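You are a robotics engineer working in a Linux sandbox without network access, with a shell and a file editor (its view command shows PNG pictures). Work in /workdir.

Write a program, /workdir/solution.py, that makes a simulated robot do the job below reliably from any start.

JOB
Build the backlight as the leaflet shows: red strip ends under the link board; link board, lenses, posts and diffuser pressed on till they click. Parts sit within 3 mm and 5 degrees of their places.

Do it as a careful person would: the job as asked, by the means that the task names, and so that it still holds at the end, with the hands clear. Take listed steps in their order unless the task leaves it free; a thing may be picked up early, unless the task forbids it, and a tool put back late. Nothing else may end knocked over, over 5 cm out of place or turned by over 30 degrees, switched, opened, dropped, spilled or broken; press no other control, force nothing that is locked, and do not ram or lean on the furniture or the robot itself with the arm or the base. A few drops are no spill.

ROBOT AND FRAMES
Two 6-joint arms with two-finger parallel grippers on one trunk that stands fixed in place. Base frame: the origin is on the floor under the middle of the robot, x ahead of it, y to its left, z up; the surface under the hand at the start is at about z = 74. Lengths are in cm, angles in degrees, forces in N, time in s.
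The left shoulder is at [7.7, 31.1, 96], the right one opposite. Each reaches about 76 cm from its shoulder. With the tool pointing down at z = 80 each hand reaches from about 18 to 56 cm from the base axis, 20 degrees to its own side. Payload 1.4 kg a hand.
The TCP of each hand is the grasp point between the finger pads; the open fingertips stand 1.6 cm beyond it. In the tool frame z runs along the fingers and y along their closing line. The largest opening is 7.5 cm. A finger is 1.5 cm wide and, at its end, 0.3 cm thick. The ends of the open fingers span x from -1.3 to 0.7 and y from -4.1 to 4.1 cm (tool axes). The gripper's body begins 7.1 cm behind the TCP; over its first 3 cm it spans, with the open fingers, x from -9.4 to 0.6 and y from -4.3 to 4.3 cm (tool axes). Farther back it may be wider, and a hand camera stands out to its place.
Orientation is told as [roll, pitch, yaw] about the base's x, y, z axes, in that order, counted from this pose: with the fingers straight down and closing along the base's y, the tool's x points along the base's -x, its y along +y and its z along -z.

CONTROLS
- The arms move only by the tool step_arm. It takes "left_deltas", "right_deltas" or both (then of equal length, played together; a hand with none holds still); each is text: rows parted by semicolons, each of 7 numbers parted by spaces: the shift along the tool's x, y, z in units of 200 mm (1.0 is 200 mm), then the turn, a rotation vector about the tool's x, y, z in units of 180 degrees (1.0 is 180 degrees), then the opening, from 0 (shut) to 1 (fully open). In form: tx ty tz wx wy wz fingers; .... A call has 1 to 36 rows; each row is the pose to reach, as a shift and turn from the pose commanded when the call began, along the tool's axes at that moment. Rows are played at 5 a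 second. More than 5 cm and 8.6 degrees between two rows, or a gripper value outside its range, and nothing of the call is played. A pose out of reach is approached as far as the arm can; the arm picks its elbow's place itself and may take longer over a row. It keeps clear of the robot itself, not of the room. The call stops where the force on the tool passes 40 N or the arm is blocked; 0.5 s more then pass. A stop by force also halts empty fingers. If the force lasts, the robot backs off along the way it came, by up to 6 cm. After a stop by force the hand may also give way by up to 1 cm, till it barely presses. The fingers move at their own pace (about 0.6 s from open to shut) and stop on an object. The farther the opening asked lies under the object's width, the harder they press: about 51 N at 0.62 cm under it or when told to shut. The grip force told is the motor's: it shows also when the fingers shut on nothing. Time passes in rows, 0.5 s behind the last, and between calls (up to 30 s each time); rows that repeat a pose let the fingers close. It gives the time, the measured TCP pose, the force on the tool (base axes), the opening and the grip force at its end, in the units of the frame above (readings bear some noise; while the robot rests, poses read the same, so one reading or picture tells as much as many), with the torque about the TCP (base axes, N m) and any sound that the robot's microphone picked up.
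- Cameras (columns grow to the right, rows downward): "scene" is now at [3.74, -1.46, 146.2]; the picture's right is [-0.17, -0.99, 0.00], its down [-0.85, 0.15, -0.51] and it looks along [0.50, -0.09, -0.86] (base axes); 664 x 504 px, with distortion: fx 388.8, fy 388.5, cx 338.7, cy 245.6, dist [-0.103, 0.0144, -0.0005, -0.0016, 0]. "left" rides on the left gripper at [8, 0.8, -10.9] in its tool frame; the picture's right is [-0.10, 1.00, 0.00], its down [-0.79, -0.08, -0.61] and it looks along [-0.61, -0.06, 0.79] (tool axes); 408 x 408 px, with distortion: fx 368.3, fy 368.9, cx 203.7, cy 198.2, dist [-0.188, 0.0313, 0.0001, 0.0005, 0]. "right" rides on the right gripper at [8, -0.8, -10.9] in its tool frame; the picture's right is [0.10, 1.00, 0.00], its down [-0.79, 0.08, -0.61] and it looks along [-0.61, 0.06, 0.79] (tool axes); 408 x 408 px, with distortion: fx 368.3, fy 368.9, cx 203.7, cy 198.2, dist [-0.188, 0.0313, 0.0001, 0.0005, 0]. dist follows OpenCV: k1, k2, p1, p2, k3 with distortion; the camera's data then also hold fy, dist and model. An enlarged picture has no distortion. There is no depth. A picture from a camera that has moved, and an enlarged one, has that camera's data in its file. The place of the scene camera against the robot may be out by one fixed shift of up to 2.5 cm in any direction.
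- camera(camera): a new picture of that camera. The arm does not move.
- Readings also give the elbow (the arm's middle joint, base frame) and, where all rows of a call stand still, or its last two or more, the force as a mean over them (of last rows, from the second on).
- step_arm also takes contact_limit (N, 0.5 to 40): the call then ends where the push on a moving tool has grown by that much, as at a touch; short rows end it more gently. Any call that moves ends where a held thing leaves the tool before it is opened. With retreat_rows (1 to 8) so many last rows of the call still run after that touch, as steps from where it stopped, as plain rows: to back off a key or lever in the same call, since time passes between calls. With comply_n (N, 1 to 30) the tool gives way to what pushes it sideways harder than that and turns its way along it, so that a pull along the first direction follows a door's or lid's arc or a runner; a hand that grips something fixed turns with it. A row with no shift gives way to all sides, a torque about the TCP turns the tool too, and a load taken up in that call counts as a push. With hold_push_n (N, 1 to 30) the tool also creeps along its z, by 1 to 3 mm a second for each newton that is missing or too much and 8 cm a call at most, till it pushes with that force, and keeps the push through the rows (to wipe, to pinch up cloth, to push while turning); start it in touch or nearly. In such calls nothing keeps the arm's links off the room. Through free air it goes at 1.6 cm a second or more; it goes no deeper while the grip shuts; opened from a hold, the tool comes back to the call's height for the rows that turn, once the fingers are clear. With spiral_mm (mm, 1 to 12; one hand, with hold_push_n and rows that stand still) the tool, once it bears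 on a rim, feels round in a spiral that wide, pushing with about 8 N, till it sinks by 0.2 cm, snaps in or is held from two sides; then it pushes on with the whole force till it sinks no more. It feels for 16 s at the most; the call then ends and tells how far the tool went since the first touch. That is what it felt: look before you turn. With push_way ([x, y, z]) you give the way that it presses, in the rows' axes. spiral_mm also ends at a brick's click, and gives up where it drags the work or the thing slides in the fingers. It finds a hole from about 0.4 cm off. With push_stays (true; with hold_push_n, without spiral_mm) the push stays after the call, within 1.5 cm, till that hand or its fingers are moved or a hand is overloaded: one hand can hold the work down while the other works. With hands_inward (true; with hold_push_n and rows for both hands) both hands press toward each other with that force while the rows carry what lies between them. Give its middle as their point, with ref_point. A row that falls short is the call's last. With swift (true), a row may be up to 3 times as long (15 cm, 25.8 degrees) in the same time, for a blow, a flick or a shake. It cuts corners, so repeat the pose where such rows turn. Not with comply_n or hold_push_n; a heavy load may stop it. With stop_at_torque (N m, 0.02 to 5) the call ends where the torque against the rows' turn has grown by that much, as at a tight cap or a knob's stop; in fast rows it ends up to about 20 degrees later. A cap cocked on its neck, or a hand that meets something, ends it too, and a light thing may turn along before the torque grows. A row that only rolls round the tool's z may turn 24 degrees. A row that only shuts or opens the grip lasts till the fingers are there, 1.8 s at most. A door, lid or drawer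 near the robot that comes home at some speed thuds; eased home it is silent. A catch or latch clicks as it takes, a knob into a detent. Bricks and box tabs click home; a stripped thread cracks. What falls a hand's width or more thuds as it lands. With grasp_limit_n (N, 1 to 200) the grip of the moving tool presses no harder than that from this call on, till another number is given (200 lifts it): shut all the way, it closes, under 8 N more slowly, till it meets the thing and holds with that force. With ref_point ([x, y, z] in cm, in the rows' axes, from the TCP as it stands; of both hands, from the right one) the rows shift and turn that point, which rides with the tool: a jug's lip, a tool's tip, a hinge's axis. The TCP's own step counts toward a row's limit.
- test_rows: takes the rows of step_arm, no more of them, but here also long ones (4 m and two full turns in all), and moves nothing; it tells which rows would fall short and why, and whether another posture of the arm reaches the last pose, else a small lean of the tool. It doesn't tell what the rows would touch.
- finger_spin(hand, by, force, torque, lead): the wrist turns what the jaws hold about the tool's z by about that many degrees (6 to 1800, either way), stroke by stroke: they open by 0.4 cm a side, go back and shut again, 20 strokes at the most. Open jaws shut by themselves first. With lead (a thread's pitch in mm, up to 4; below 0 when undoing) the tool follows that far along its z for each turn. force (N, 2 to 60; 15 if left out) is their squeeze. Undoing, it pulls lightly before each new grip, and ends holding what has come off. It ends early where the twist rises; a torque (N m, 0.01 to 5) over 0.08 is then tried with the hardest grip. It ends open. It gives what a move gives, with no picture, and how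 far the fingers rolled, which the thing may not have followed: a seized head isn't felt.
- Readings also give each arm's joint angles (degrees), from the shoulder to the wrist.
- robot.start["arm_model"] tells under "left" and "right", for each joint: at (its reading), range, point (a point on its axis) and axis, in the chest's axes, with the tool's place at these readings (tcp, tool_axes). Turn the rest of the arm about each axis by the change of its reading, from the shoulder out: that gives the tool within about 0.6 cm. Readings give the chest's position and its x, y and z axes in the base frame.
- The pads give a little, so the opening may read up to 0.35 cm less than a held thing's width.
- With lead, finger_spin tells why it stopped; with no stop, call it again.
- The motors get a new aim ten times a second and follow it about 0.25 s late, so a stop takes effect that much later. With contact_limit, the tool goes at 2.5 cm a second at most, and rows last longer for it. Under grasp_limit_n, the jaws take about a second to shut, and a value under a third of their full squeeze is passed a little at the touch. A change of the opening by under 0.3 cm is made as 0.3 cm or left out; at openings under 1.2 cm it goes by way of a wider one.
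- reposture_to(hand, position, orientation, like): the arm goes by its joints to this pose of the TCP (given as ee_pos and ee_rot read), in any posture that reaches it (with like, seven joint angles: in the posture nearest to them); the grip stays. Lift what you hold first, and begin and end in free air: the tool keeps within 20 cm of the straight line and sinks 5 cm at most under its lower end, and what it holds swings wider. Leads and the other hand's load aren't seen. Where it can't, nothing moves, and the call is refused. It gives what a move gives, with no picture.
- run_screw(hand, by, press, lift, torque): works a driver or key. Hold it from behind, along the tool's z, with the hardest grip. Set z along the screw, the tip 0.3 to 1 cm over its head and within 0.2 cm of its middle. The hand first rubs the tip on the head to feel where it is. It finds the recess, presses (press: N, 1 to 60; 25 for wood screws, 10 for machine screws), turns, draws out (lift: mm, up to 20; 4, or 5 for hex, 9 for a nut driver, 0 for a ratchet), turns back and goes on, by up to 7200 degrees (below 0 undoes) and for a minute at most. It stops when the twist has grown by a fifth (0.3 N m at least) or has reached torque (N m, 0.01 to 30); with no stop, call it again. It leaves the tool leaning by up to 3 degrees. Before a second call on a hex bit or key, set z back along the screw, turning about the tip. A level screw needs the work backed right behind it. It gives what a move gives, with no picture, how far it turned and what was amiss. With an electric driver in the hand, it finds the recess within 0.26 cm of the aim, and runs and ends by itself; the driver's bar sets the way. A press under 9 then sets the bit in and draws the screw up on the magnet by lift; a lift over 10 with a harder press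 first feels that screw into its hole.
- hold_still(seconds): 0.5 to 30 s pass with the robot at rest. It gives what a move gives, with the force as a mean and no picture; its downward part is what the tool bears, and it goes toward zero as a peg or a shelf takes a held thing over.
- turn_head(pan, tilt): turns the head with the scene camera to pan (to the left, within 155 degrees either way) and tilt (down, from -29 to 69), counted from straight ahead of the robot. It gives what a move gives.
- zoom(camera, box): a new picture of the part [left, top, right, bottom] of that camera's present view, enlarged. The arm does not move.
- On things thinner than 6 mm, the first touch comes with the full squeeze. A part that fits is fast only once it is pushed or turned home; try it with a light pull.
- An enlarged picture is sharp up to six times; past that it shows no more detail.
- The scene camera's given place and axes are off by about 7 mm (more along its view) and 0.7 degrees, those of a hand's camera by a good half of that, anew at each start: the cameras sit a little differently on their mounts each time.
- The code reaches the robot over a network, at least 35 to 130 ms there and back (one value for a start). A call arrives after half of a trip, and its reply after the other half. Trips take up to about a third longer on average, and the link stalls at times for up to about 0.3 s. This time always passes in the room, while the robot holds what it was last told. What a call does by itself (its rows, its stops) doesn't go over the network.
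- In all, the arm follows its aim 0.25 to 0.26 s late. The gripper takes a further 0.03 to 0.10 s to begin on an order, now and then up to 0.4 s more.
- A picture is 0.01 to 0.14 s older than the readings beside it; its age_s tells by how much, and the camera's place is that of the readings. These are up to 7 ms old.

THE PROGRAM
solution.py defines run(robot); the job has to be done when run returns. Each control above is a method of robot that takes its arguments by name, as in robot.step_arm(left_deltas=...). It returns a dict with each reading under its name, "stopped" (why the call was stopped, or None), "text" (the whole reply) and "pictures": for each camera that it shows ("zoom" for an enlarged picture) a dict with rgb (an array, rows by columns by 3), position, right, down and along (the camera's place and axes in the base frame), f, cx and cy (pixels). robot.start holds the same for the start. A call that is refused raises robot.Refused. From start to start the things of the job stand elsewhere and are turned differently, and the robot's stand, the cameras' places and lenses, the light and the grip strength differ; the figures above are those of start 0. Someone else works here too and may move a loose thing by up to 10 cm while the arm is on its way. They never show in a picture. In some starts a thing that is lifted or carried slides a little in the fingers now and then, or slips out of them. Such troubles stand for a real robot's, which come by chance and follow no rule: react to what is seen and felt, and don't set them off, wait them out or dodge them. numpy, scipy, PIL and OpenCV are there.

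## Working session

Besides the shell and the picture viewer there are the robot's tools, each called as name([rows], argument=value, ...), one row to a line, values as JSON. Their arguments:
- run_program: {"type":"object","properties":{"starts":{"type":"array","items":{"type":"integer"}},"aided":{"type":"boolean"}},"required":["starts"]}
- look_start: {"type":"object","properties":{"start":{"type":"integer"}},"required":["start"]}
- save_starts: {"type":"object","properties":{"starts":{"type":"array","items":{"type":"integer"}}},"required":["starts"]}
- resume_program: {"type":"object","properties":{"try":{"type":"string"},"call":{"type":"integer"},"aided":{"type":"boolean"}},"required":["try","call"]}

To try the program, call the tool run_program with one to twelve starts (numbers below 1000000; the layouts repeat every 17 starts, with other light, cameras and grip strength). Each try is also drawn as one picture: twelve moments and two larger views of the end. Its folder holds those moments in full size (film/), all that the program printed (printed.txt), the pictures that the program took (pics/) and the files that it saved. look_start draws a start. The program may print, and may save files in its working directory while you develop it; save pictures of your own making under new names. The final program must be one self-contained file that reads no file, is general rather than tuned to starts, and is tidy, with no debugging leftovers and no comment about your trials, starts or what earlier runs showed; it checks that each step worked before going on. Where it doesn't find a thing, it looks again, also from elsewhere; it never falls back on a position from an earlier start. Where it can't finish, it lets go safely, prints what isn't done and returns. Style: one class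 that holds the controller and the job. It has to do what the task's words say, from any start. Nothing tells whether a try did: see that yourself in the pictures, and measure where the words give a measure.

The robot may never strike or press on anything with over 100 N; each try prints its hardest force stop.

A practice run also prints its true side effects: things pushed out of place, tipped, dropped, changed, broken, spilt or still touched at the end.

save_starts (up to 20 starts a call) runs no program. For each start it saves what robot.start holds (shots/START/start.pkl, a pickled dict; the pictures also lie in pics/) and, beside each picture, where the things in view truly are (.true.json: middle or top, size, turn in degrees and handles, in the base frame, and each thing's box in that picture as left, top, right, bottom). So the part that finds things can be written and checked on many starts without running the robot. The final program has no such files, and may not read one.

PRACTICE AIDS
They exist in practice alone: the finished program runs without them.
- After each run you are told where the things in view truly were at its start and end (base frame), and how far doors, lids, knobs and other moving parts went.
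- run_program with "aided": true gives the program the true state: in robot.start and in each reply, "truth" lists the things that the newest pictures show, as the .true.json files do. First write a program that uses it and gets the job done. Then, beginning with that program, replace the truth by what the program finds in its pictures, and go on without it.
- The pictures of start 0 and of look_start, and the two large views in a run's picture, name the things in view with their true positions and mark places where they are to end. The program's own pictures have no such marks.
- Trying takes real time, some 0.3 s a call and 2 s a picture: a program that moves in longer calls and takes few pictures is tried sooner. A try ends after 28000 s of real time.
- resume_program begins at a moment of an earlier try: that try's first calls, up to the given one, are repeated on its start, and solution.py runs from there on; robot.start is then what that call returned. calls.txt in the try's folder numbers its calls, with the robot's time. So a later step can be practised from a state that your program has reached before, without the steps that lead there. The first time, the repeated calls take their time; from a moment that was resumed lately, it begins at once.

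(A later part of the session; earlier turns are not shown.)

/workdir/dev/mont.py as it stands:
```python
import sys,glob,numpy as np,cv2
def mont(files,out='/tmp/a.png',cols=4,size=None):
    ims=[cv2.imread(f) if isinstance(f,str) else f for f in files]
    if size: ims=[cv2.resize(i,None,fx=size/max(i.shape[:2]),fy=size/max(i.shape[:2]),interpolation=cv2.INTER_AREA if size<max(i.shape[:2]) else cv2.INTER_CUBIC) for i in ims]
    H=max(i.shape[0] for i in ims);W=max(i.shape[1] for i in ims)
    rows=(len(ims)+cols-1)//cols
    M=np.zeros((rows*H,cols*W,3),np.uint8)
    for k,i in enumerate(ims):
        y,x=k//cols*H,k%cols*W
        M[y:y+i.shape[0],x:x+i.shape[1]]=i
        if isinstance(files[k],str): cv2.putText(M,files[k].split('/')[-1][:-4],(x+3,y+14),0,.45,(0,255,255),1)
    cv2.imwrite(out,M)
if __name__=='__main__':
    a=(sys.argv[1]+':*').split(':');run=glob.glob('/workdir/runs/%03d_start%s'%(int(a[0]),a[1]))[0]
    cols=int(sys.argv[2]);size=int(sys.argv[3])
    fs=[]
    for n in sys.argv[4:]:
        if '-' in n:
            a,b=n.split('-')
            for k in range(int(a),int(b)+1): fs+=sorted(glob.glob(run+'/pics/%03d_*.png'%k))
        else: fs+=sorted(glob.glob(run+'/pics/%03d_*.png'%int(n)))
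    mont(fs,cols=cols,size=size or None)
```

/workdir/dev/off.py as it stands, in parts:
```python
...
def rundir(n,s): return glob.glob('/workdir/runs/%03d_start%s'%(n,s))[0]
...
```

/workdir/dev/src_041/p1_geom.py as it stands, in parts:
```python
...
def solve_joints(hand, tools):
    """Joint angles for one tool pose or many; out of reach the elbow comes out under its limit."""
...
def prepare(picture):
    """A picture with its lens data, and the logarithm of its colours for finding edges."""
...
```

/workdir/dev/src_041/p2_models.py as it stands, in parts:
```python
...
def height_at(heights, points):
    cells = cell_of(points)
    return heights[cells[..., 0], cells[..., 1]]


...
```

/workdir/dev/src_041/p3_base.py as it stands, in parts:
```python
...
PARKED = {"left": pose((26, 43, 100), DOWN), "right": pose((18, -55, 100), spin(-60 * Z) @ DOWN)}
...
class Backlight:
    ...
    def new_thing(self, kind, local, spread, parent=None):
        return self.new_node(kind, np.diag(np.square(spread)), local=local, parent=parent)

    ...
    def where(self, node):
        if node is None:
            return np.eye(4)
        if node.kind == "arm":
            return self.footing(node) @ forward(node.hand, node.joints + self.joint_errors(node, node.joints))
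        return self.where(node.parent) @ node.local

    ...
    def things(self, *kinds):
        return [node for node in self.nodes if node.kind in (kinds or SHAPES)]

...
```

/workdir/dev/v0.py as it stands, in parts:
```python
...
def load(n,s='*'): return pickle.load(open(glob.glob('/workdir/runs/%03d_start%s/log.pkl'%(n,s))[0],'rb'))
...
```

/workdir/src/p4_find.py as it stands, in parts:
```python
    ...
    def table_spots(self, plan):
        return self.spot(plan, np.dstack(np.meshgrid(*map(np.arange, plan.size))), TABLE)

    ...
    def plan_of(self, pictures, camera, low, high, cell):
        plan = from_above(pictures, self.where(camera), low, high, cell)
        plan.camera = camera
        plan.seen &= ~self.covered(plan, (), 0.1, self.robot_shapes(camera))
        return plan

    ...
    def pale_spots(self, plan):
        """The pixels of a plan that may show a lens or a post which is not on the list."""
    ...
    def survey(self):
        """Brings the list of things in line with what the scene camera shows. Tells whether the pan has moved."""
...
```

```bash
cd /workdir; ls runs/041_start144/pics | head -70 | grep png | tr '\n' ' '; echo; cat dev/pv.py; echo ----; cat dev/rp.py | head -60; echo ----; cat dev/off.py | head -80; echo; cat dev/mk.sh; cat dev/final.py
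```

```text
000_left.png 000_right.png 000_scene.png 005_zoom.png 006_zoom.png 007_zoom.png 008_zoom.png 009_zoom.png 010_zoom.png 013_left.png 016_left.png 018_left.png 022_right.png 025_right.png 027_right.png 030_zoom.png 031_zoom.png 032_zoom.png 033_zoom.png 034_zoom.png 035_zoom.png 038_left.png 041_left.png 043_left.png 047_right.png 050_right.png 052_right.png 055_zoom.png 056_zoom.png 057_zoom.png 058_zoom.png 059_zoom.png 060_zoom.png 063_left.png 065_zoom.png 
from off import *
def pics(run,s,ns):
    L=readlog(run,s,False);return [cv2.imdecode(list(L[n][2]['pictures'].values())[-1]['rgb'],1)[...,::-1] for n in ns]
if __name__=='__main__':
    ims=[]
    for a in sys.argv[3:]:
        r,s,n=a.split(':');ims+=pics(int(r),s,[int(x) for x in n.split(',')])
    mont([np.ascontiguousarray(i) for i in ims],cols=int(sys.argv[1]),size=int(sys.argv[2]))
----
"""replay of a recorded run with the code it was run with (or with the present src: cur=True)"""
import os,sys,glob,pickle
os.environ['OFFLINE']='1';os.environ['OPENBLAS_NUM_THREADS']='1'
import numpy as np,cv2
from mont import mont
class End(Exception): pass
class Player:
    Refused=KeyError
    def __init__(s,path,upto=10**9): import io;s.f=io.BytesIO(b''.join(open(p,'rb').read() for p in sorted(glob.glob(path+'/log.pk*'))));s.n=0;s.truth=[];s.upto=upto;s.start=s.next()[2];s.off=0
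    def next(s):
        try: name,k,r=pickle.load(s.f)
        except EOFError: raise End()
        for p in r['pictures'].values(): p['rgb']=cv2.imdecode(p['rgb'],1)
        return name,k,r
    def __getattr__(s,name):
        def call(**k):
            if s.n>=s.upto: raise End()
            n,kk,r=s.next();s.n+=1
            if n!=name: print('DIVERGED at',s.n,n,name);raise End()
            if r.get('pictures'):
                T=r.get('truth',[]);s.truth=T['things'] if isinstance(T,dict) else T
            return r
        return call
def module(run,s,cur=False):
    path=glob.glob('/workdir/runs/%03d_start%s'%(run,s))[0]
    src='import os\n'+''.join(open(f).read() for f in sorted(glob.glob('/workdir/src/p[0-9]*.py'))+['/workdir/dev/devlib.py']) if cur else open(path+'/solution.py').read()
    import types;M=types.ModuleType('M');f='/tmp/rp_%d.py'%os.getpid();open(f,'w').write(src);exec(compile(src,f,'exec'),M.__dict__);M.path=path;M.say=lambda *a:None
    return M
def play(M,cls,upto=10**9):
    d=cls(Player(M.path,upto))
    try: d.build()
    except (End,M.TimeUp): pass
    except ValueError as e: print('ValueError',e)
    return d
----
import os,glob,sys
os.environ['OFFLINE']='1';os.environ['OPENBLAS_NUM_THREADS']='1'
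_f='/tmp/all_%d.py'%os.getuid();_s=''.join(open(f).read() for f in sorted(glob.glob('/workdir/src/p[0-9]*.py'))+['/workdir/dev/devlib.py']);open(_f,'w').write(_s);exec(compile(_s,_f,'exec'))
from mont import mont
def rundir(n,s): return glob.glob('/workdir/runs/%03d_start%s'%(n,s))[0]
def readlog(n,s,pics=True):
    import io;f=io.BytesIO(b''.join(open(p,'rb').read() for p in sorted(glob.glob(rundir(n,s)+'/log.pk*'))));out=[]
    while True:
        try: name,k,r=pickle.load(f)
        except EOFError: return out
        if pics:
            for p in r['pictures'].values(): p['rgb']=cv2.imdecode(p['rgb'],1)
        out.append((name,k,r))
def truth(r):
    T=r.get('truth',[]);return T['things'] if isinstance(T,dict) else T
def rtool(r,h): return pose(r[h+'_ee_pos'],Rotation.from_euler('xyz',r[h+'_ee_rot'],degrees=True).as_matrix()@DOWN)
def draw(pic,fits,k=2):
    im=cv2.resize(np.clip(pic.rgb,0,255).astype(np.uint8)[...,::-1],None,fx=k,fy=k,interpolation=cv2.INTER_CUBIC)
    for f in fits:
        if f is None: continue
        for (u,v),g in zip(f.line.pixels,f.found):
            cv2.circle(im,(int((u+.5)*k*16-8),int((v+.5)*k*16-8)),12,(0,255,0) if g>.5 else (0,0,255),-1,cv2.LINE_AA,4)
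    return im

#!/bin/bash
cd /workdir; cat dev/devhead.py src/p[0-9]*.py dev/devlib.py "${@/#/dev/}" > solution.py; python3 -m py_compile solution.py
"""writes the clean program to the given path"""
import ast,glob,sys
src=''.join(open(f).read() for f in sorted(glob.glob('/workdir/src/p[0-9]*.py')))
lines=src.split('\n');drop=set()
for n in ast.walk(ast.parse(src)):
    if isinstance(n,ast.Expr) and isinstance(n.value,ast.Call) and ast.unparse(n.value.func)=='self.log': drop|=set(range(n.lineno,n.end_lineno+1))
    if isinstance(n,ast.FunctionDef) and n.name=='log': drop|=set(range(n.lineno-1,n.end_lineno+1))
src='\n'.join(l for i,l in enumerate(lines,1) if i not in drop)
assert src.count(', found=found, line=line)')==1
src=src.replace(', found=found, line=line)',')')
ast.parse(src);open(sys.argv[1],'w').write(src)
```

```bash
cd /workdir; ls runs/041_start143/pics | grep zoom.png | tail -24 | tr '\n' ' '; echo; grep -n "def table_top" -A22 src/*.py | cut -d- -f3- ; grep -n "def colours" -A16 src/*.py | cut -d- -f3-; grep -n "MAP_CORNER\b.*=\|MAP_SIZE.*=\|^CELL" src/p[12]*.py; grep -n "def height_at" -A8 src/*.py | cut -d- -f3-;  grep -n "def from_above" -A30 src/*.py | cut -d- -f3-
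```

```text
719_zoom.png 724_zoom.png 726_zoom.png 728_zoom.png 730_zoom.png 732_zoom.png 740_zoom.png 741_zoom.png 742_zoom.png 743_zoom.png 744_zoom.png 745_zoom.png 821_zoom.png 822_zoom.png 823_zoom.png 824_zoom.png 825_zoom.png 826_zoom.png 902_zoom.png 903_zoom.png 904_zoom.png 905_zoom.png 906_zoom.png 907_zoom.png 
src/p1_geom.py:466:def table_top(plan):
    """The pixels of a plan that show bare table, and those within the table's outline."""
    blue = cv2.morphologyEx(np.uint8(colours(plan.rgb)["blue"] & plan.seen), cv2.MORPH_OPEN, disc(9))
    rims = cv2.findContours(blue, cv2.RETR_EXTERNAL, cv2.CHAIN_APPROX_SIMPLE)[0]
    rims = [rim for rim in rims if cv2.contourArea(rim) * plan.cell ** 2 > 300]
    if not rims:
        raise RuntimeError("the table is not in view")
    return blue > 0, cv2.fillConvexPoly(np.zeros_like(blue), cv2.convexHull(np.vstack(rims)), 1) > 0


def pattern_peaks(masks, seen, cell, pattern, step, count):
    """Best places of a pattern of coloured rectangles in a plan that may show only part of it: score, pixel, yaw."""
    reach = max(np.hypot(max(map(abs, xs)), max(map(abs, ys))) for _, boxes in pattern for xs, ys in boxes) + 1.5
    coarse = max(1, round(reach / 40 / cell))
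    half = int(reach / cell / coarse)
    xs, ys = np.meshgrid(*[np.arange(-half, half + 1) * cell * coarse] * 2)
    *layers, seen = [cv2.blur(np.float32(mask), (coarse, coarse), anchor=(0, 0))[::coarse, ::coarse]
                     for mask in [masks[colour] for colour, _ in pattern] + [seen]]

    def mean(layer, weights):
        return cv2.filter2D(layer, -1, np.float32(weights / weights.sum()), borderType=cv2.BORDER_CONSTANT)

    best, yaws = np.zeros((2, *seen.shape))
src/p1_geom.py:456:def colours(rgb):
    """Masks of the colours that tell the things apart, in a balanced picture."""
    red, green, blue = np.moveaxis(cv2.GaussianBlur(rgb, (0, 0), 0.8) + 1, -1, 0)
    warm, cool = red / green, blue / green
    plain = (abs(warm - 0.95) < 0.2) & (abs(cool - 1.04) < 0.13)
    return {"blue": (cool > 1.24) & (warm < 0.8), "plain": plain, "light": (red > 70) & (cool < 1.19),
            "white": plain & (green > 180), "dark": (green > 8) & (green < 90) & (cool < 1.2) & (abs(warm - 1) < 0.25),
            "red": warm > 2, "green": (warm < 0.75) & (cool < 0.9), "wood": (warm > 1.04) & (warm < 1.5) & (cool < 0.8)}


def table_top(plan):
    """The pixels of a plan that show bare table, and those within the table's outline."""
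    blue = cv2.morphologyEx(np.uint8(colours(plan.rgb)["blue"] & plan.seen), cv2.MORPH_OPEN, disc(9))
    rims = cv2.findContours(blue, cv2.RETR_EXTERNAL, cv2.CHAIN_APPROX_SIMPLE)[0]
    rims = [rim for rim in rims if cv2.contourArea(rim) * plan.cell ** 2 > 300]
    if not rims:
        raise RuntimeError("the table is not in view")
src/p2_models.py:162:CELL, MAP_CORNER, MAP_SIZE = 0.2, np.array([0.0, -90.0]), np.array([480, 900])
src/p2_models.py:169:def height_at(heights, points):
    cells = cell_of(points)
    return heights[cells[..., 0], cells[..., 1]]


def stamp(heights, body, where, margin=0.1):
    """Raises a map of heights to the top of a shape."""
    for piece in body.solids:
        corners = carry(where, piece.corners)
src/p1_geom.py:434:def from_above(pictures, camera, low, high, cell):
    """Pictures of one camera, redrawn as if it looked straight down: a plan of the table between two corners."""
    axes = np.diag([1.0, -1.0, -1.0])
    size = np.ceil((np.array(high) - low) / cell).astype(int)
    columns, rows = np.meshgrid(np.arange(size[0]), np.arange(size[1]))
    spots = np.dstack(np.broadcast_arrays(low[0] + cell * columns, high[1] - cell * rows, TABLE))
    rays, knots = carry(inverse(camera), spots[::4, ::4]), np.dstack([columns, rows]) / 4
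    rgb, total = np.zeros((*size[::-1], 3), np.float32), np.zeros(size[::-1], np.float32)
    for picture in pictures:
        pixels = sample(project(picture, rays).astype(np.float32), knots)
        weight = np.clip(np.minimum(pixels, picture.size - 1 - pixels).min(axis=-1), 0, 30).astype(np.float32)
        weight[-4:] = weight[:, -4:] = 0
        rgb += sample(balanced(picture), pixels) * weight[..., None]
        total += weight
    x, y, z = camera[:3, 3]
    plan = prepare({"rgb": rgb / np.maximum(total, 1e-6)[..., None], "position": (x, y, z), "right": X, "down": -Y,
                    "along": -Z, "f": (z - TABLE) / cell, "cx": (x - low[0]) / cell, "cy": (high[1] - y) / cell})
    plan.turned, plan.cell = pose(axes=camera[:3, :3].T @ axes), cell
    plan.seen &= total > 5
    return plan


def colours(rgb):
    """Masks of the colours that tell the things apart, in a balanced picture."""
    red, green, blue = np.moveaxis(cv2.GaussianBlur(rgb, (0, 0), 0.8) + 1, -1, 0)
    warm, cool = red / green, blue / green
    plain = (abs(warm - 0.95) < 0.2) & (abs(cool - 1.04) < 0.13)
    return {"blue": (cool > 1.24) & (warm < 0.8), "plain": plain, "light": (red > 70) & (cool < 1.19),
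            "white": plain & (green > 180), "dark": (green > 8) & (green < 90) & (cool < 1.2) & (abs(warm - 1) < 0.25),
            "red": warm > 2, "green": (warm < 0.75) & (cool < 0.9), "wood": (warm > 1.04) & (warm < 1.5) & (cool < 0.8)}
```

```bash
cd /workdir; python3 - <<'E'
import cv2,numpy as np
def sheet(d,names,cols,w,out):
    ims=[]
    for n in names:
        im=cv2.imread(f'{d}/pics/{n}.png');im=cv2.resize(im,(w,int(w*0.8)));cv2.putText(im,n,(4,18),0,.6,(0,255,255),2);ims.append(im)
    while len(ims)%cols: ims.append(np.zeros_like(ims[0]))
    cv2.imwrite(out,np.vstack([np.hstack(ims[i:i+cols]) for i in range(0,len(ims),cols)]))
sheet('runs/041_start144',['006_zoom','013_left','016_left','018_left','022_right','025_right','027_right','031_zoom'],4,320,'/tmp/a144.png')
sheet('runs/041_start143',['%d_zoom'%n for n in range(740,746)],3,430,'/tmp/a143.png')
E
grep -n "" runs/041_start143/calls.txt | sed -n 690,760p | cut -d: -f2 | tr '\n' ';'; ls runs/041_start143/pics | grep png | sed -n '/^740/,/^800/p' | tr '\n' ' '; cat runs/041_start143/pics/745_zoom.json
```

```text
690 1040.8 s zoom;691 1040.9 s zoom;692 1041.0 s zoom;693 1041.0 s zoom;694 1041.1 s zoom;695 1046.3 s step_arm;696 1046.4 s camera;697 1052.2 s step_arm;698 1052.3 s camera;699 1059.8 s step_arm;700 1059.9 s camera;701 1065.2 s step_arm;702 1065.3 s camera;703 1069.2 s step_arm;704 1069.3 s camera;705 1074.7 s step_arm;706 1074.8 s camera;707 1079.0 s step_arm;708 1079.1 s camera;709 1084.5 s step_arm;710 1084.5 s camera;711 1090.9 s step_arm;712 1095.1 s step_arm;713 1095.3 s camera;714 1101.6 s step_arm;715 1101.6 s camera;716 1105.5 s step_arm;717 1105.6 s camera;718 1111.5 s step_arm;719 1111.5 s camera;720 1115.6 s step_arm;721 1118.3 s step_arm;722 1118.4 s camera;723 1123.8 s step_arm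;724 1123.8 s camera;725 1128.4 s step_arm;726 1128.4 s camera;727 1134.1 s step_arm;728 1134.2 s camera;729 1139.2 s step_arm;730 1139.2 s camera;731 1144.9 s step_arm;732 1144.9 s camera;733 1151.3 s step_arm;734 1155.1 s step_arm;735 1155.2 s camera;736 1160.6 s step_arm;737 1160.7 s camera;738 1165.2 s step_arm;739 1165.3 s camera;740 1170.7 s step_arm;741 1170.7 s camera;742 1174.5 s step_arm;743 1178.1 s step_arm;744 1178.2 s camera;745 1183.6 s step_arm;746 1183.7 s camera;747 1188.7 s step_arm;748 1188.8 s camera;749 1194.2 s step_arm;750 1194.3 s camera;751 1199.6 s step_arm;752 1199.6 s camera;753 1206.2 s step_arm;754 1206.2 s camera;755 1214.7 s step_arm;756 1218.3 s step_arm;757 1218.4 s camera;758 1223.9 s step_arm;759 1224.0 s camera;760 1228.7 s step_arm;740_zoom.png 741_zoom.png 742_zoom.png 743_zoom.png 744_zoom.png 745_zoom.png 747_right.png 749_right.png 751_right.png 753_right.png 755_right.png 758_right.png 760_right.png 762_right.png 765_left.png 767_left.png 769_left.png 771_left.png 774_right.png 776_right.png 778_right.png 781_right.png 783_right.png 785_right.png 788_left.png 790_left.png 792_left.png 794_left.png 797_right.png 799_right.png 801_right.png 804_right.png 806_right.png 808_right.png 811_left.png 813_left.png 815_left.png 817_left.png 821_zoom.png 822_zoom.png 823_zoom.png 824_zoom.png 825_zoom.png 826_zoom.png 828_right.png 830_right.png 833_right.png 835_right.png 837_right.png 839_right.png 841_right.png 843_right.png 846_left.png 848_left.png 850_left.png 852_left.png 855_right.png 857_right.png 860_right.png 862_right.png 864_right.png 866_right.png 869_left.png 871_left.png 873_left.png 875_left.png 878_right.png 880_right.png 882_right.png 884_right.png 887_right.png 889_right.png 892_left.png 894_left.png 896_left.png 898_left.png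 902_zoom.png 903_zoom.png 904_zoom.png 905_zoom.png 906_zoom.png 907_zoom.png 909_right.png 911_right.png 913_right.png 915_right.png 917_right.png 920_right.png 922_right.png 924_right.png 927_left.png 929_left.png 931_left.png 933_left.png 936_right.png 938_right.png 940_right.png 942_right.png 944_right.png 946_right.png 950_left.png 952_left.png 954_left.png 956_left.png 959_right.png 961_right.png 963_right.png 965_right.png 967_right.png 969_right.png 972_left.png 974_left.png 976_left.png 978_left.png {"position": [4.02, 0.4, 146.36], "right": [0.0465, -0.9989, 0.0], "down": [-0.8485, -0.0395, -0.5278], "along": [0.5272, 0.0245, -0.8494], "f": 1020.5, "cx": -262.1, "cy": -1.7, "age_s": 0.115}
```

View /tmp/a144.png

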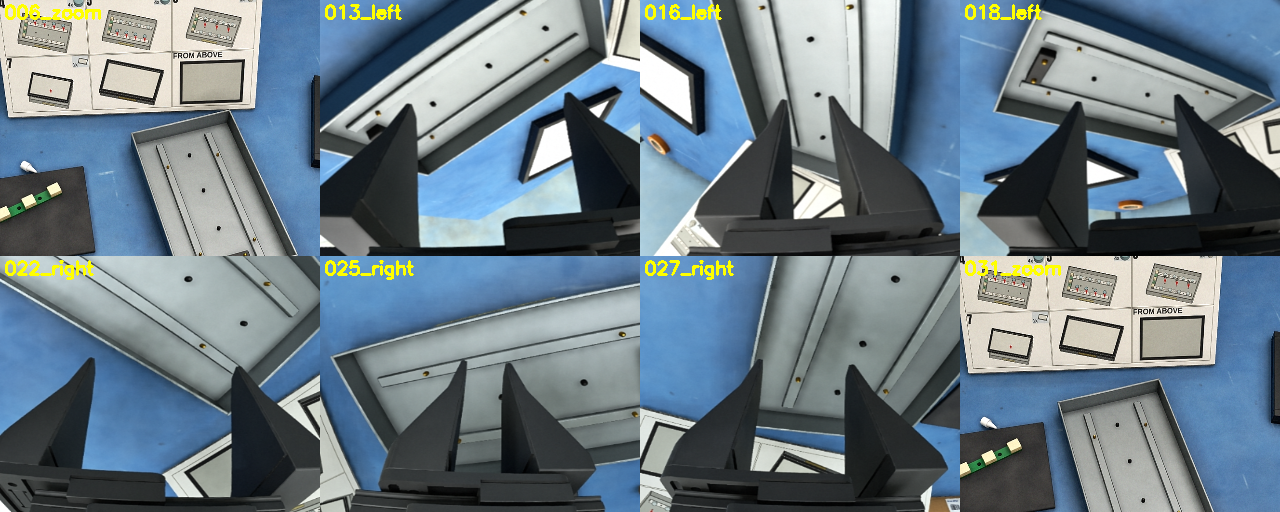

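View /tmp/a143.png

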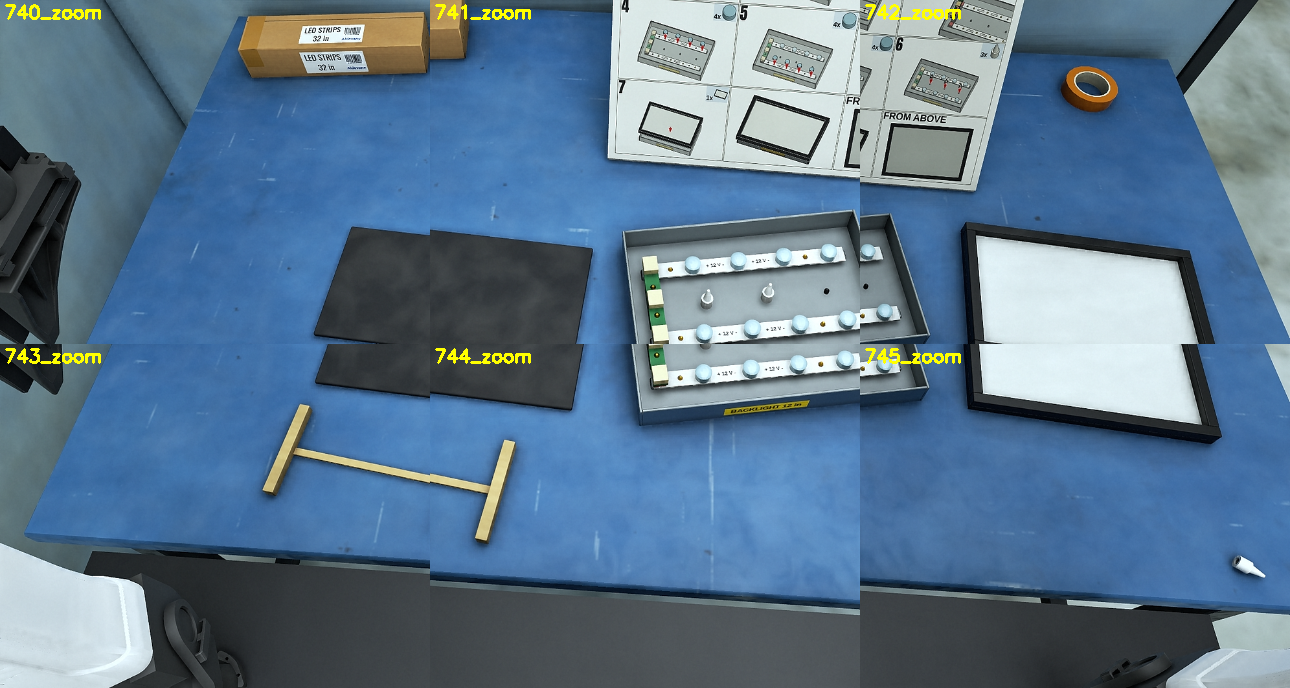

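save_starts(starts=[143])

```text
shots/143: start.pkl, pics/000_scene.true.json, pics/000_right.true.json, pics/000_left.true.json
```

```bash
cd /workdir; cat src/p5_plan.py; sed -n 150,260p src/p2_models.py
```

```text
    # ------------------------------------------------------------ planning

    def holder(self):
        return next((arm for arm in self.arms.values() if arm.grasp), None)

    def site(self, seat):
        """Where a part belongs; a lens follows its strip."""
        frame = self.where(seat.bearer.thing) @ inverse(seat.bearer.local) if seat.bearer else self.where(self.pan)
        return frame @ seat.local

    def seat_under(self, thing):
        """The free seat on which a part sits, or None."""
        place = carry(inverse(self.where(self.pan)), self.where(thing)[:3, 3])
        free = [seat for seat in self.seats if seat.kind == thing.kind and not seat.thing]
        return next((seat for seat in free if norm(seat.local[:3, 3] - place) < 0.6), None)

    def effort(self, arm, tools):
        return strain(arm.hand, self.true_joints(arm, tools), tools)

    def visit_costs(self, arm, tools, heights=None, points=None):
        """The cost of coming down to each tool pose: infinite where the hand can't, or would meet something."""
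        costs = self.effort(arm, tools)
        index = np.flatnonzero(np.isfinite(costs))
        barred = joint_margin(self.true_joints(arm, shifted(tools[index], APPROACH * Z))) < 0.5
        near = tools[index, 0, 3] < PLATE_FRONT + 17
        low, close, above = (overreach(shifted(tools[index[near]], rise * Z), hand_points(2.5))
                             for rise in (-0.3, 1.5, APPROACH))
        costs[index[near]] += above
        barred[near] |= low + close > 0
        if heights is not None:
            overlap = -clearance(heights, tools[index], points)
            costs[index] += 30 * np.maximum(overlap - 0.05, 0)
            barred |= overlap > 0.25
        costs[index[barred]] = np.inf
        for failed in self.setbacks:
            apart, alike = norm(tools[:, :3, 3] - failed[:3, 3]), (tools[:, :3, :3] * failed[:3, :3]).sum(axis=1)
            costs += 3 * (apart < 9) * (alike[:, 1] ** 2 > 0.9) + 3 * (apart < 2) * (alike[:, 2] > 0.98)
        return costs

    def picks(self, thing, where):
        """The grasps that the arms can reach on a part that lies like this."""
        heights = self.heights(thing)
        found, options = grasps(thing.kind, where, heights), []
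        for arm in self.arms.values() if found else ():
            costs = self.visit_costs(arm, where @ np.array([grasp.hold for grasp in found]))
            options += [Record(**vars(grasp), arm=arm, thing=thing, heights=heights, effort=grasp.cost + cost,
                               failed=False) for grasp, cost in zip(found, costs) if np.isfinite(cost)]
        return options

    def candidates(self, kind):
        """The grasps on the loose parts of a kind; parts that lie in the pan come first."""
        options = {False: [], True: []}
        for thing in self.loose(kind):
            options[self.within("pan", self.where(thing)[:3, 3])] += self.picks(thing, self.where(thing))
        return options[True] or options[False]

    def easiest_press(self, arm, tools, costs, force):
        """Adds the cost of pressing to the costs of those tool poses that may be the best, and tells which one is."""
        least = np.inf
        for k in np.argsort(costs):
            if costs[k] < least:
                costs[k] += cramp(arm.hand, tools[k], force)
                least = min(least, costs[k])
        return costs.argmin()

    def seat_plan(self, grasp, seat):
        """The cost of taking a part to its seat with a grasp, and the best of the part's turns there."""
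        ways = SYMMETRY[seat.kind]
        tools = self.site(seat) @ ways @ grasp.hold
        points = np.vstack([hand_points(grasp.width + 0.5, grasp.width), SIGHT_LINE])
        costs = 1.5 * self.visit_costs(grasp.arm, tools, grasp.heights, points)
        costs += (np.maximum(angle(tools[:, :3, 2], -Z) - 30, 0) / 3) ** 2    # a steep lean spoils fine moves
        costs += 30 * (seat.kind == "board" and abs(grasp.hold[1, 3]) > 2.5)    # pressed at one end, it jams
        best = self.easiest_press(grasp.arm, tools, costs, PUSH[seat.kind])
        return costs[best], ways[best]

    def free_places(self, seat, heights):
        """Places where a part may be left on its way to a seat, with a cost for each."""
        heights = np.where(self.bare, heights, TABLE + 20)
        edges = cv2.morphologyEx(heights, cv2.MORPH_GRADIENT, np.ones((3, 3), np.uint8)) > 0.2
        room, inland = (cv2.distanceTransform(np.uint8(mask), cv2.DIST_L2, 3) * CELL for mask in (~edges, self.bare))
        spots = MAP_CORNER + 10 * CELL * np.argwhere(self.bare[::10, ::10])
        goal = carry(self.where(self.pan), seat.local[:3, 3])
        next_hand = min(SIDE, key=lambda hand: norm(shoulder(hand) - goal))
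        costs = ((norm(spots - shoulder(next_hand)[:2]) - 38) / 9) ** 2 + np.maximum(30 - spots[:, 0], 0)
        costs += 10 / np.clip(height_at(room, spots), 1, 6) if seat.kind in ROUND else 1
        costs += np.maximum(4 - height_at(inland, spots) / 2, 0)
        best = np.argsort(costs)[:800]
        places = shifted(np.tile(turns(30), (len(best), 1, 1)), np.repeat(np.c_[spots[best], 0 * best], 12, axis=0))
        places[:, 2, 3] = beds(seat.kind, places, heights)
        safe = np.isfinite(places[:, 2, 3])
        costs = np.repeat(costs[best], 12) + 5 * (places[:, 2, 3] > TABLE + 2)
        return Record(poses=places[safe], costs=costs[safe])

    def rest_plans(self, grasp, places, limit=np.inf):
        """Ways to set a part down from a grasp, so that it stands better or lies nearer; the best first."""
        options, points = [], np.vstack([hand_points(grasp.width + 0.8), HEEL])
        for poise in poises(grasp.thing.kind, grasp.hold, grasp.width + 0.8)[:6]:
            if poise.cost > limit:
                break
            tools, rests = places.poses @ poise.tool, places.poses @ poise.rest
            best = np.argsort(places.costs + self.visit_costs(grasp.arm, tools))[:150]
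            costs = self.visit_costs(grasp.arm, tools[best], grasp.heights, points)
            options += [Record(tool=tools[k], rest=rests[k], flips=poise.flips, cost=cost)
                        for k, cost in zip(best, costs + poise.cost + places.costs[best]) if np.isfinite(cost)]
        return sorted(options, key=lambda option: option.cost)

    def best_grasp(self, options, seat, by_stages=True):
        """The grasp that gets a part to a seat most easily, at once or by way of a resting place."""
        best, least, places = None, np.inf, {}
        options = sorted(options, key=lambda grasp: grasp.effort)
        for grasp in options:
            if grasp.effort < least:
                grasp.total = grasp.effort + self.seat_plan(grasp, seat)[0]
                best, least = (grasp, grasp.total) if grasp.total < least else (best, least)
        for grasp in options if by_stages else ():
            ahead = grasp.effort + self.detour
            if ahead < least:
                key = grasp.thing.number
                places[key] = places.get(key) or self.free_places(seat, grasp.heights)
                plans = self.rest_plans(grasp, places[key], least - ahead)
                if plans and ahead + plans[0].cost < least:
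                    best = grasp
                    grasp.total = least = ahead + plans[0].cost
        return best

    def best_rest(self, grasp, seat):
        """The way to set a held part down from which it gets on best, or None."""
        tried = []
        for plan in self.rest_plans(grasp, self.free_places(seat, grasp.heights)):
            if all(norm(twist_to(plan.rest, other.rest) * (1, 1, 1, 0.1, 0.1, 0.06)) > 3.5 for other in tried):
                onward = self.best_grasp(self.picks(grasp.thing, plan.rest), seat, plan.flips > 0)
                plan.total = plan.cost + (onward.total if onward else 100)
                tried.append(plan)
            if len(tried) >= (4 if any(other.total < 100 for other in tried) else 10):
                break
        return min(tried, key=lambda plan: plan.total, default=None)

    def best_turning(self, options):
        """Of the grasps on the back of a strip, the one that lays it over most easily; its path may be None."""
        options = [grasp for grasp in options if grasp.thing.kind == "strip" and grasp.hold[2, 2] > 0]
        if not options:
            return None
        heights = options[0].heights
        middles = np.array([pose((x, y, TABLE)) for x in range(28, 59, 3) for y in range(-51, 52, 3)])
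        lanes = (middles[:, None] @ turns(15)).reshape(-1, 4, 4)
        lanes = lanes[clearance(np.where(self.bare & table_or_mat(heights), heights, TABLE + 20), lanes, LANE) > -0.1]
        for grasp in options:
            paths = lanes[:, None] @ laying(grasp.hold)
            paths = paths[np.argsort(self.effort(grasp.arm, paths).sum(axis=1))[:20]]
            costs = [100] + [self.visit_costs(grasp.arm, path, heights, hand_points(3)).mean() for path in paths]
            grasp.total, grasp.path = grasp.effort + min(costs), [None, *paths][np.argmin(costs)]
        return min(options, key=lambda grasp: grasp.total)

    def drag_length(self, thing, way, heights):
        """How far to slide a part along a way toward a place where it can be pinched, and the cost of going on."""
        body, where = SHAPES[thing.kind], self.where(thing)
        core = body.middle + (body.points - body.middle) * (1 - 0.6 / np.ptp(body.corners, axis=0))    # it may graze
        for length, cost in ((DRAG, 0), (0.3 * DRAG, 20), (2 * DRAG, 20)):
            path = np.array([shifted(where, way * step) for step in np.arange(length, 0, -0.4)])
            if clearance(heights, path, core).min() > 0 and height_at(self.bare, carry(path[0], body.middle)):
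                efforts = [grasp.effort for grasp in self.picks(thing, path[0])]
                if efforts:
                    return min(length, DRAG), cost + min(efforts)
        return 0, np.inf

    def drag_plans(self, thing):
        """Ways to slide a part with the closed fingertips to where it can be pinched, touching nothing else."""
        body, where, points = SHAPES[thing.kind], self.where(thing), hand_points(0)
        heights, own, middle = self.heights(thing), stamp(0 * self.ground, body, where), carry(where, body.middle)
        for way in turns(15)[:, :3, 0]:
            length, onward = self.drag_length(thing, way, heights)
            rear = min(((middle - carry(where, body.corners)) @ way).max(), 5)
            stroke = np.array([pose(step * way) for step in np.arange(0, 1.2 * length, 0.3)])
            for arm in self.arms.values() if length else ():
                tools, costs = [], []
                for lean, roll, back in itertools.product(range(-30, 67, 6), range(-90, 91, 45), (1.1, 0.5, 0.1, -0.3)):
                    axes = spin(heading(middle - shoulder(arm.hand)) * Z) @ spin(-lean * Y) @ spin(roll * Z) @ DOWN
                    tip = axes @ points[(points[:24] @ axes[2]).argmin()]
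                    tools.append(pose(middle - (rear + back) * way - tip, axes))
                    costs.append(onward - 8 * back)
                tools = np.array(tools)
                tools[:, 2, 3] -= np.minimum(clearance(own, tools, points), clearance(heights, tools, points) - 0.25)
                costs += self.visit_costs(arm, tools)
                costs += self.visit_costs(arm, shifted(tools, length * way), heights, points)
                costs[clearance(own, shifted(tools, way), points) > 0.1] = np.inf
                for k in np.argsort(costs)[:np.isfinite(costs).sum()]:
                    if clearance(heights, stroke @ tools[k], points).min() > -0.25:
                        hold = inverse(where) @ tools[k]
                        yield Record(arm=arm, thing=thing, way=way, length=length, cost=costs[k], hold=hold)
                        break
ROUND = {"lens": (0.9, 0.82, 1.05), "post": (0.65, 1.2, 2.7)}    # radius, height of the cylinder, whole height
# From what tilt a part that is let go falls safely upright, onto its side, or upside down.
SAFE_TILT = {"strip": (45, 0, 0), "board": (42, 15, 0), "diffuser": (5, 0, 0),
             "lens": (36, 14, 14), "post": (24, 13, 0)}
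# How high over its seat a part begins to be guided, how high it stays till it is pressed, and how hard that may take.
ENTRY = {"strip": 0.5, "board": 0.5, "lens": 0.28, "post": 0.55, "diffuser": 0.75}
UNPRESSED = {"strip": 0.08, "board": 0.18, "lens": 0.16, "post": 0.16, "diffuser": 0.2}
PUSH = {"strip": 5, "board": 34, "lens": 18, "post": 30, "diffuser": 5}


# ---------------------------------------------------------------- heights

CELL, MAP_CORNER, MAP_SIZE = 0.2, np.array([0.0, -90.0]), np.array([480, 900])


def cell_of(points):
    return np.clip(np.rint((points[..., :2] - MAP_CORNER) / CELL).astype(int), 0, MAP_SIZE - 1)


def height_at(heights, points):
    cells = cell_of(points)
    return heights[cells[..., 0], cells[..., 1]]


def stamp(heights, body, where, margin=0.1):
    """Raises a map of heights to the top of a shape."""
    for piece in body.solids:
        corners = carry(where, piece.corners)
        low, high = cell_of(corners.min(axis=0) - margin), cell_of(corners.max(axis=0) + margin) + 1
        normals = piece.normals @ where[:3, :3].T
        spots = MAP_CORNER + CELL * np.moveaxis(np.mgrid[low[0]:high[0], low[1]:high[1]], 0, -1)
        room = piece.offsets + normals @ where[:3, 3] + margin * norm(normals[:, :2]) - spots @ normals[:, :2].T
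        rise = np.where(abs(normals[:, 2]) < 1e-6, 1e-6, normals[:, 2])
        top = np.minimum((room / rise)[..., rise > 0].min(axis=-1), corners[:, 2].max())
        patch = heights[low[0]:high[0], low[1]:high[1]]
        patch[:] = np.where(top >= (room / rise)[..., rise < 0].max(axis=-1), np.maximum(patch, top), patch)
    return heights


def clearance(heights, tools, points):
    """How far points that ride with each tool pose stay above the heights."""
    spots = carry_each(tools, points)
    return (spots[..., 2] - height_at(heights, spots)).min(axis=-1)


def table_or_mat(heights):
    return abs(abs(heights - TABLE - MAT_TOP / 2) - MAT_TOP / 2) < 0.1


def beds(kind, places, heights):
    """How high a part would lie at each place, lengthwise along its x; infinite where it would not lie safely."""
    width, length = np.sort(abs(SHAPES[kind].corners[:, :2]).max(axis=0)) + 1.4
    xs = np.arange(-length, length, CELL if kind == "strip" else 0.6)
    under = np.array([height_at(heights, carry_each(places, xs[:, None] * X + y * Y))
                      for y in np.linspace(-width, width, int(2 * width) + 1)])
    level = under.max(axis=(0, 2))
    borne = under > level[:, None] - 0.08
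    if kind == "strip":    # it may bridge two edges
        safe = np.all([borne[..., abs(xs - end) < 3].any(axis=2) for end in (-7.3, 7.3)], axis=(0, 1))
    else:
        safe = borne.all(axis=(0, 2)) & table_or_mat(level)
    return np.where(safe & (level < TABLE + PAN_TOP + 0.2), level, np.inf)


def settle(body, where, heights, balance=0):
    """Lowers a shape onto the heights and lets it tip; its weight acts at its middle, or that far along its x."""
    for _ in range(3):
        middle = carry(where, body.middle)
        points = carry(where, body.points) - middle
        needs = height_at(heights, middle + points) - points[:, 2]
        level, *slope = linprog((1, *(balance * where[:2, 0])), -np.c_[np.ones(len(points)), points[:, :2]], -needs,
                                bounds=[(None, None), (-0.3, 0.3), (-0.3, 0.3)]).x
        axes = swing(Z, np.array([-slope[0], -slope[1], 1])) @ where[:3, :3]
        where = pose((*middle[:2], level) - axes @ body.middle, axes)
        if norm(slope) < 0.15:
            break
    return where


# ---------------------------------------------------------------- grasps

@functools.lru_cache(maxsize=None)
def finger_points(opening, closed=None):
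    """Points round both fingers, with room to spare that grows away from their tips."""
    points = []
    for step, back in enumerate(np.arange(0, 8.8, 0.3)):
        spare, whole_ring = 0.1 * back, step < 3 or step % 4 == 0
        outer = opening / 2 + np.interp(back, (0, 2.4, 8.7), (0.35, 0.85, 3.0)) + spare
        points += [(x, side * y, FINGER_TIP - back) for side in (1, -1)
                   for x in np.linspace(0.67 + spare, -0.5 - 0.8 * back - spare, 2 + 2 * whole_ring)
                   for y in np.linspace((closed or opening) / 2 + 0.15, outer, 2 + whole_ring)]
    return np.array(points)


def face_points(xs, ys, z):
    """Points on a rectangle; along its rim they lie so close that no thin wall gets between them."""
    columns, rows = (enumerate(np.linspace(a, b, int((b - a) / 0.45) + 2)) for a, b in (xs, ys))
    return [(x, y, z) for (i, x), (j, y) in itertools.product(columns, rows)
            if x in xs or y in ys or i % 4 == j % 4 == 0]


BODY_POINTS = np.array([*face_points((-10, 1.2), (-5, 5), -6.6), *face_points((2, 9.8), (-2.8, 2.8), -9.2),
                        *itertools.product((2, 6, 9.8), np.linspace(-2.8, 2.8, 5), (-12.8,)),
                        *itertools.product((-10, -4, 1.2), (-6.4, 0, 6.4), (-10, -13, -16, -19, -22))])
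HEEL = np.linspace((-10.3, -5, -5.9), (-10.3, 5, -5.9), 24)    # the body's lowest edge when it leans back, with room
SIGHT_LINE = np.linspace((0.7, 0, 1), (8, 0, -10.9), 45)    # from the fingertips to the hand's camera


def hand_points(opening, closed=None):
    return np.vstack([finger_points(opening, closed), BODY_POINTS])
```

```bash
cd /workdir/dev; cat > k143.py <<'E'
from off import *
import json
class Fake:
    Refused=KeyError
    def __init__(s,start): s.start=pickle.load(open(f'/workdir/shots/{start}/start.pkl','rb'))
def tile(d,n):
    j=json.load(open(f'{d}/pics/{n}_zoom.json'));j['rgb']=cv2.imread(f'{d}/pics/{n}_zoom.png')[...,::-1].copy();return prepare(j)
class B(Backlight):
    def log(s,*w):
        if s.loud: print(*[np.round(x,2) if isinstance(x,(float,np.ndarray,np.floating)) else x for x in w])
    def overview(s):
        tiles=[tile(s.dir,n) for n in s.ns]
        s.head=s.head or s.new_thing("camera", tiles[0].told, [1.2] * 3 + [0.5] * 3)
        s.plan=s.plan_of(tiles, s.head, (14, -78), (84, 66), 0.1);return s.plan
def make(start,run,first,loud=False):
    b=B(Fake(start));b.loud=loud;b.dir=rundir(run,start);b.ns=['%03d'%n for n in range(first,first+6)]
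    for a in b.arms.values(): a.joints=solve_joints(a.hand,PARKED[a.hand])
    return b
if __name__=='__main__':
    b=make(143,41,740);b.survey();b.oriented=True;b.loud=True;b.survey()
    for t in b.things(): print(t.kind,b.where(t)[:3,3].round(1))
    p=b.plan;im=np.clip(p.rgb,0,255).astype(np.uint8)[...,::-1].copy()
    ov=im.copy();ov[~p.seen]=(0,0,120);ov[height_at(b.beyond,b.table_spots(p))&p.seen]=(0,160,160);ov[b.pale_spots(p)>0]=(0,255,0)
    cv2.imwrite('/tmp/p.png',np.hstack([im,cv2.addWeighted(im,.5,ov,.5,0)])[600:])
E
python3 k143.py 2>&1 | tail -50
```

```text
guess strip [ 76.47 -29.92  77.11] 17.5 0.17
guess strip [ 76.58 -30.03  76.98] 49.53 0.47
peak strip 0.22
guess strip [ 76.21 -45.38  74.  ] 0.0 0.09
peak strip 0.18
peak strip 0.17
peak back 0.81
peak back 0.78
guess strip [ 51.27 -10.84  76.63] 173.81 0.69
guess strip [ 51.42 -10.88  76.41] 147.88 0.53
peak back 0.76
guess strip [ 43.22 -12.58  76.55] 171.61 0.74
guess strip [ 43.39 -12.63  76.25] 128.0 0.4
guess strip [ 43.19 -12.57  76.61] 173.87 0.8
peak strip 0.36
guess strip [ 77.87 -42.43  75.82] 9.0 0.21
peak strip 0.36
guess strip [ 81.86 -65.71  74.  ] 0.0 0.28
peak strip 0.23
guess strip [ 76.7  -30.01  76.88] 53.04 0.21
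guess strip [ 76.48 -29.91  77.08] 47.93 0.21
guess strip [ 76.38 -29.9   77.2 ] 17.05 0.27
guess strip [ 76.59 -30.02  76.97] 49.53 0.44
peak strip 0.22
guess strip [ 76.21 -45.36  74.  ] 0.0 0.09
peak strip 0.18
peak strip 0.17
peak back 0.81
peak back 0.78
guess strip [ 51.28 -10.83  76.63] 173.81 0.73
guess strip [ 51.42 -10.87  76.41] 147.87 0.54
pan [ 47.9 -11.4  74. ]
mat [47.3 19.7 74. ]
rack [31.3 24.2 74. ]
diffuser [ 48.1 -46.3  73.9]
board [46.1 -0.8 76. ]
lens [ 45.3 -21.6  75.1]
lens [ 44.5 -16.4  75.1]
lens [ 53.6 -20.4  75.1]
lens [43.  -6.1 75.1]
lens [ 43.7 -11.3  75.1]
lens [51.3 -4.9 75.1]
post [ 24.7 -56.6  74.6]
lens [ 52.1 -10.1  75.1]
lens [ 52.8 -15.2  75.1]
post [ 48.2 -13.2  74.5]
post [47.2 -6.5 74.4]
lens [42.  -1.3 76.9]
strip [ 43.  -12.   76.8]
strip [ 51.3 -11.6  76.6]
```

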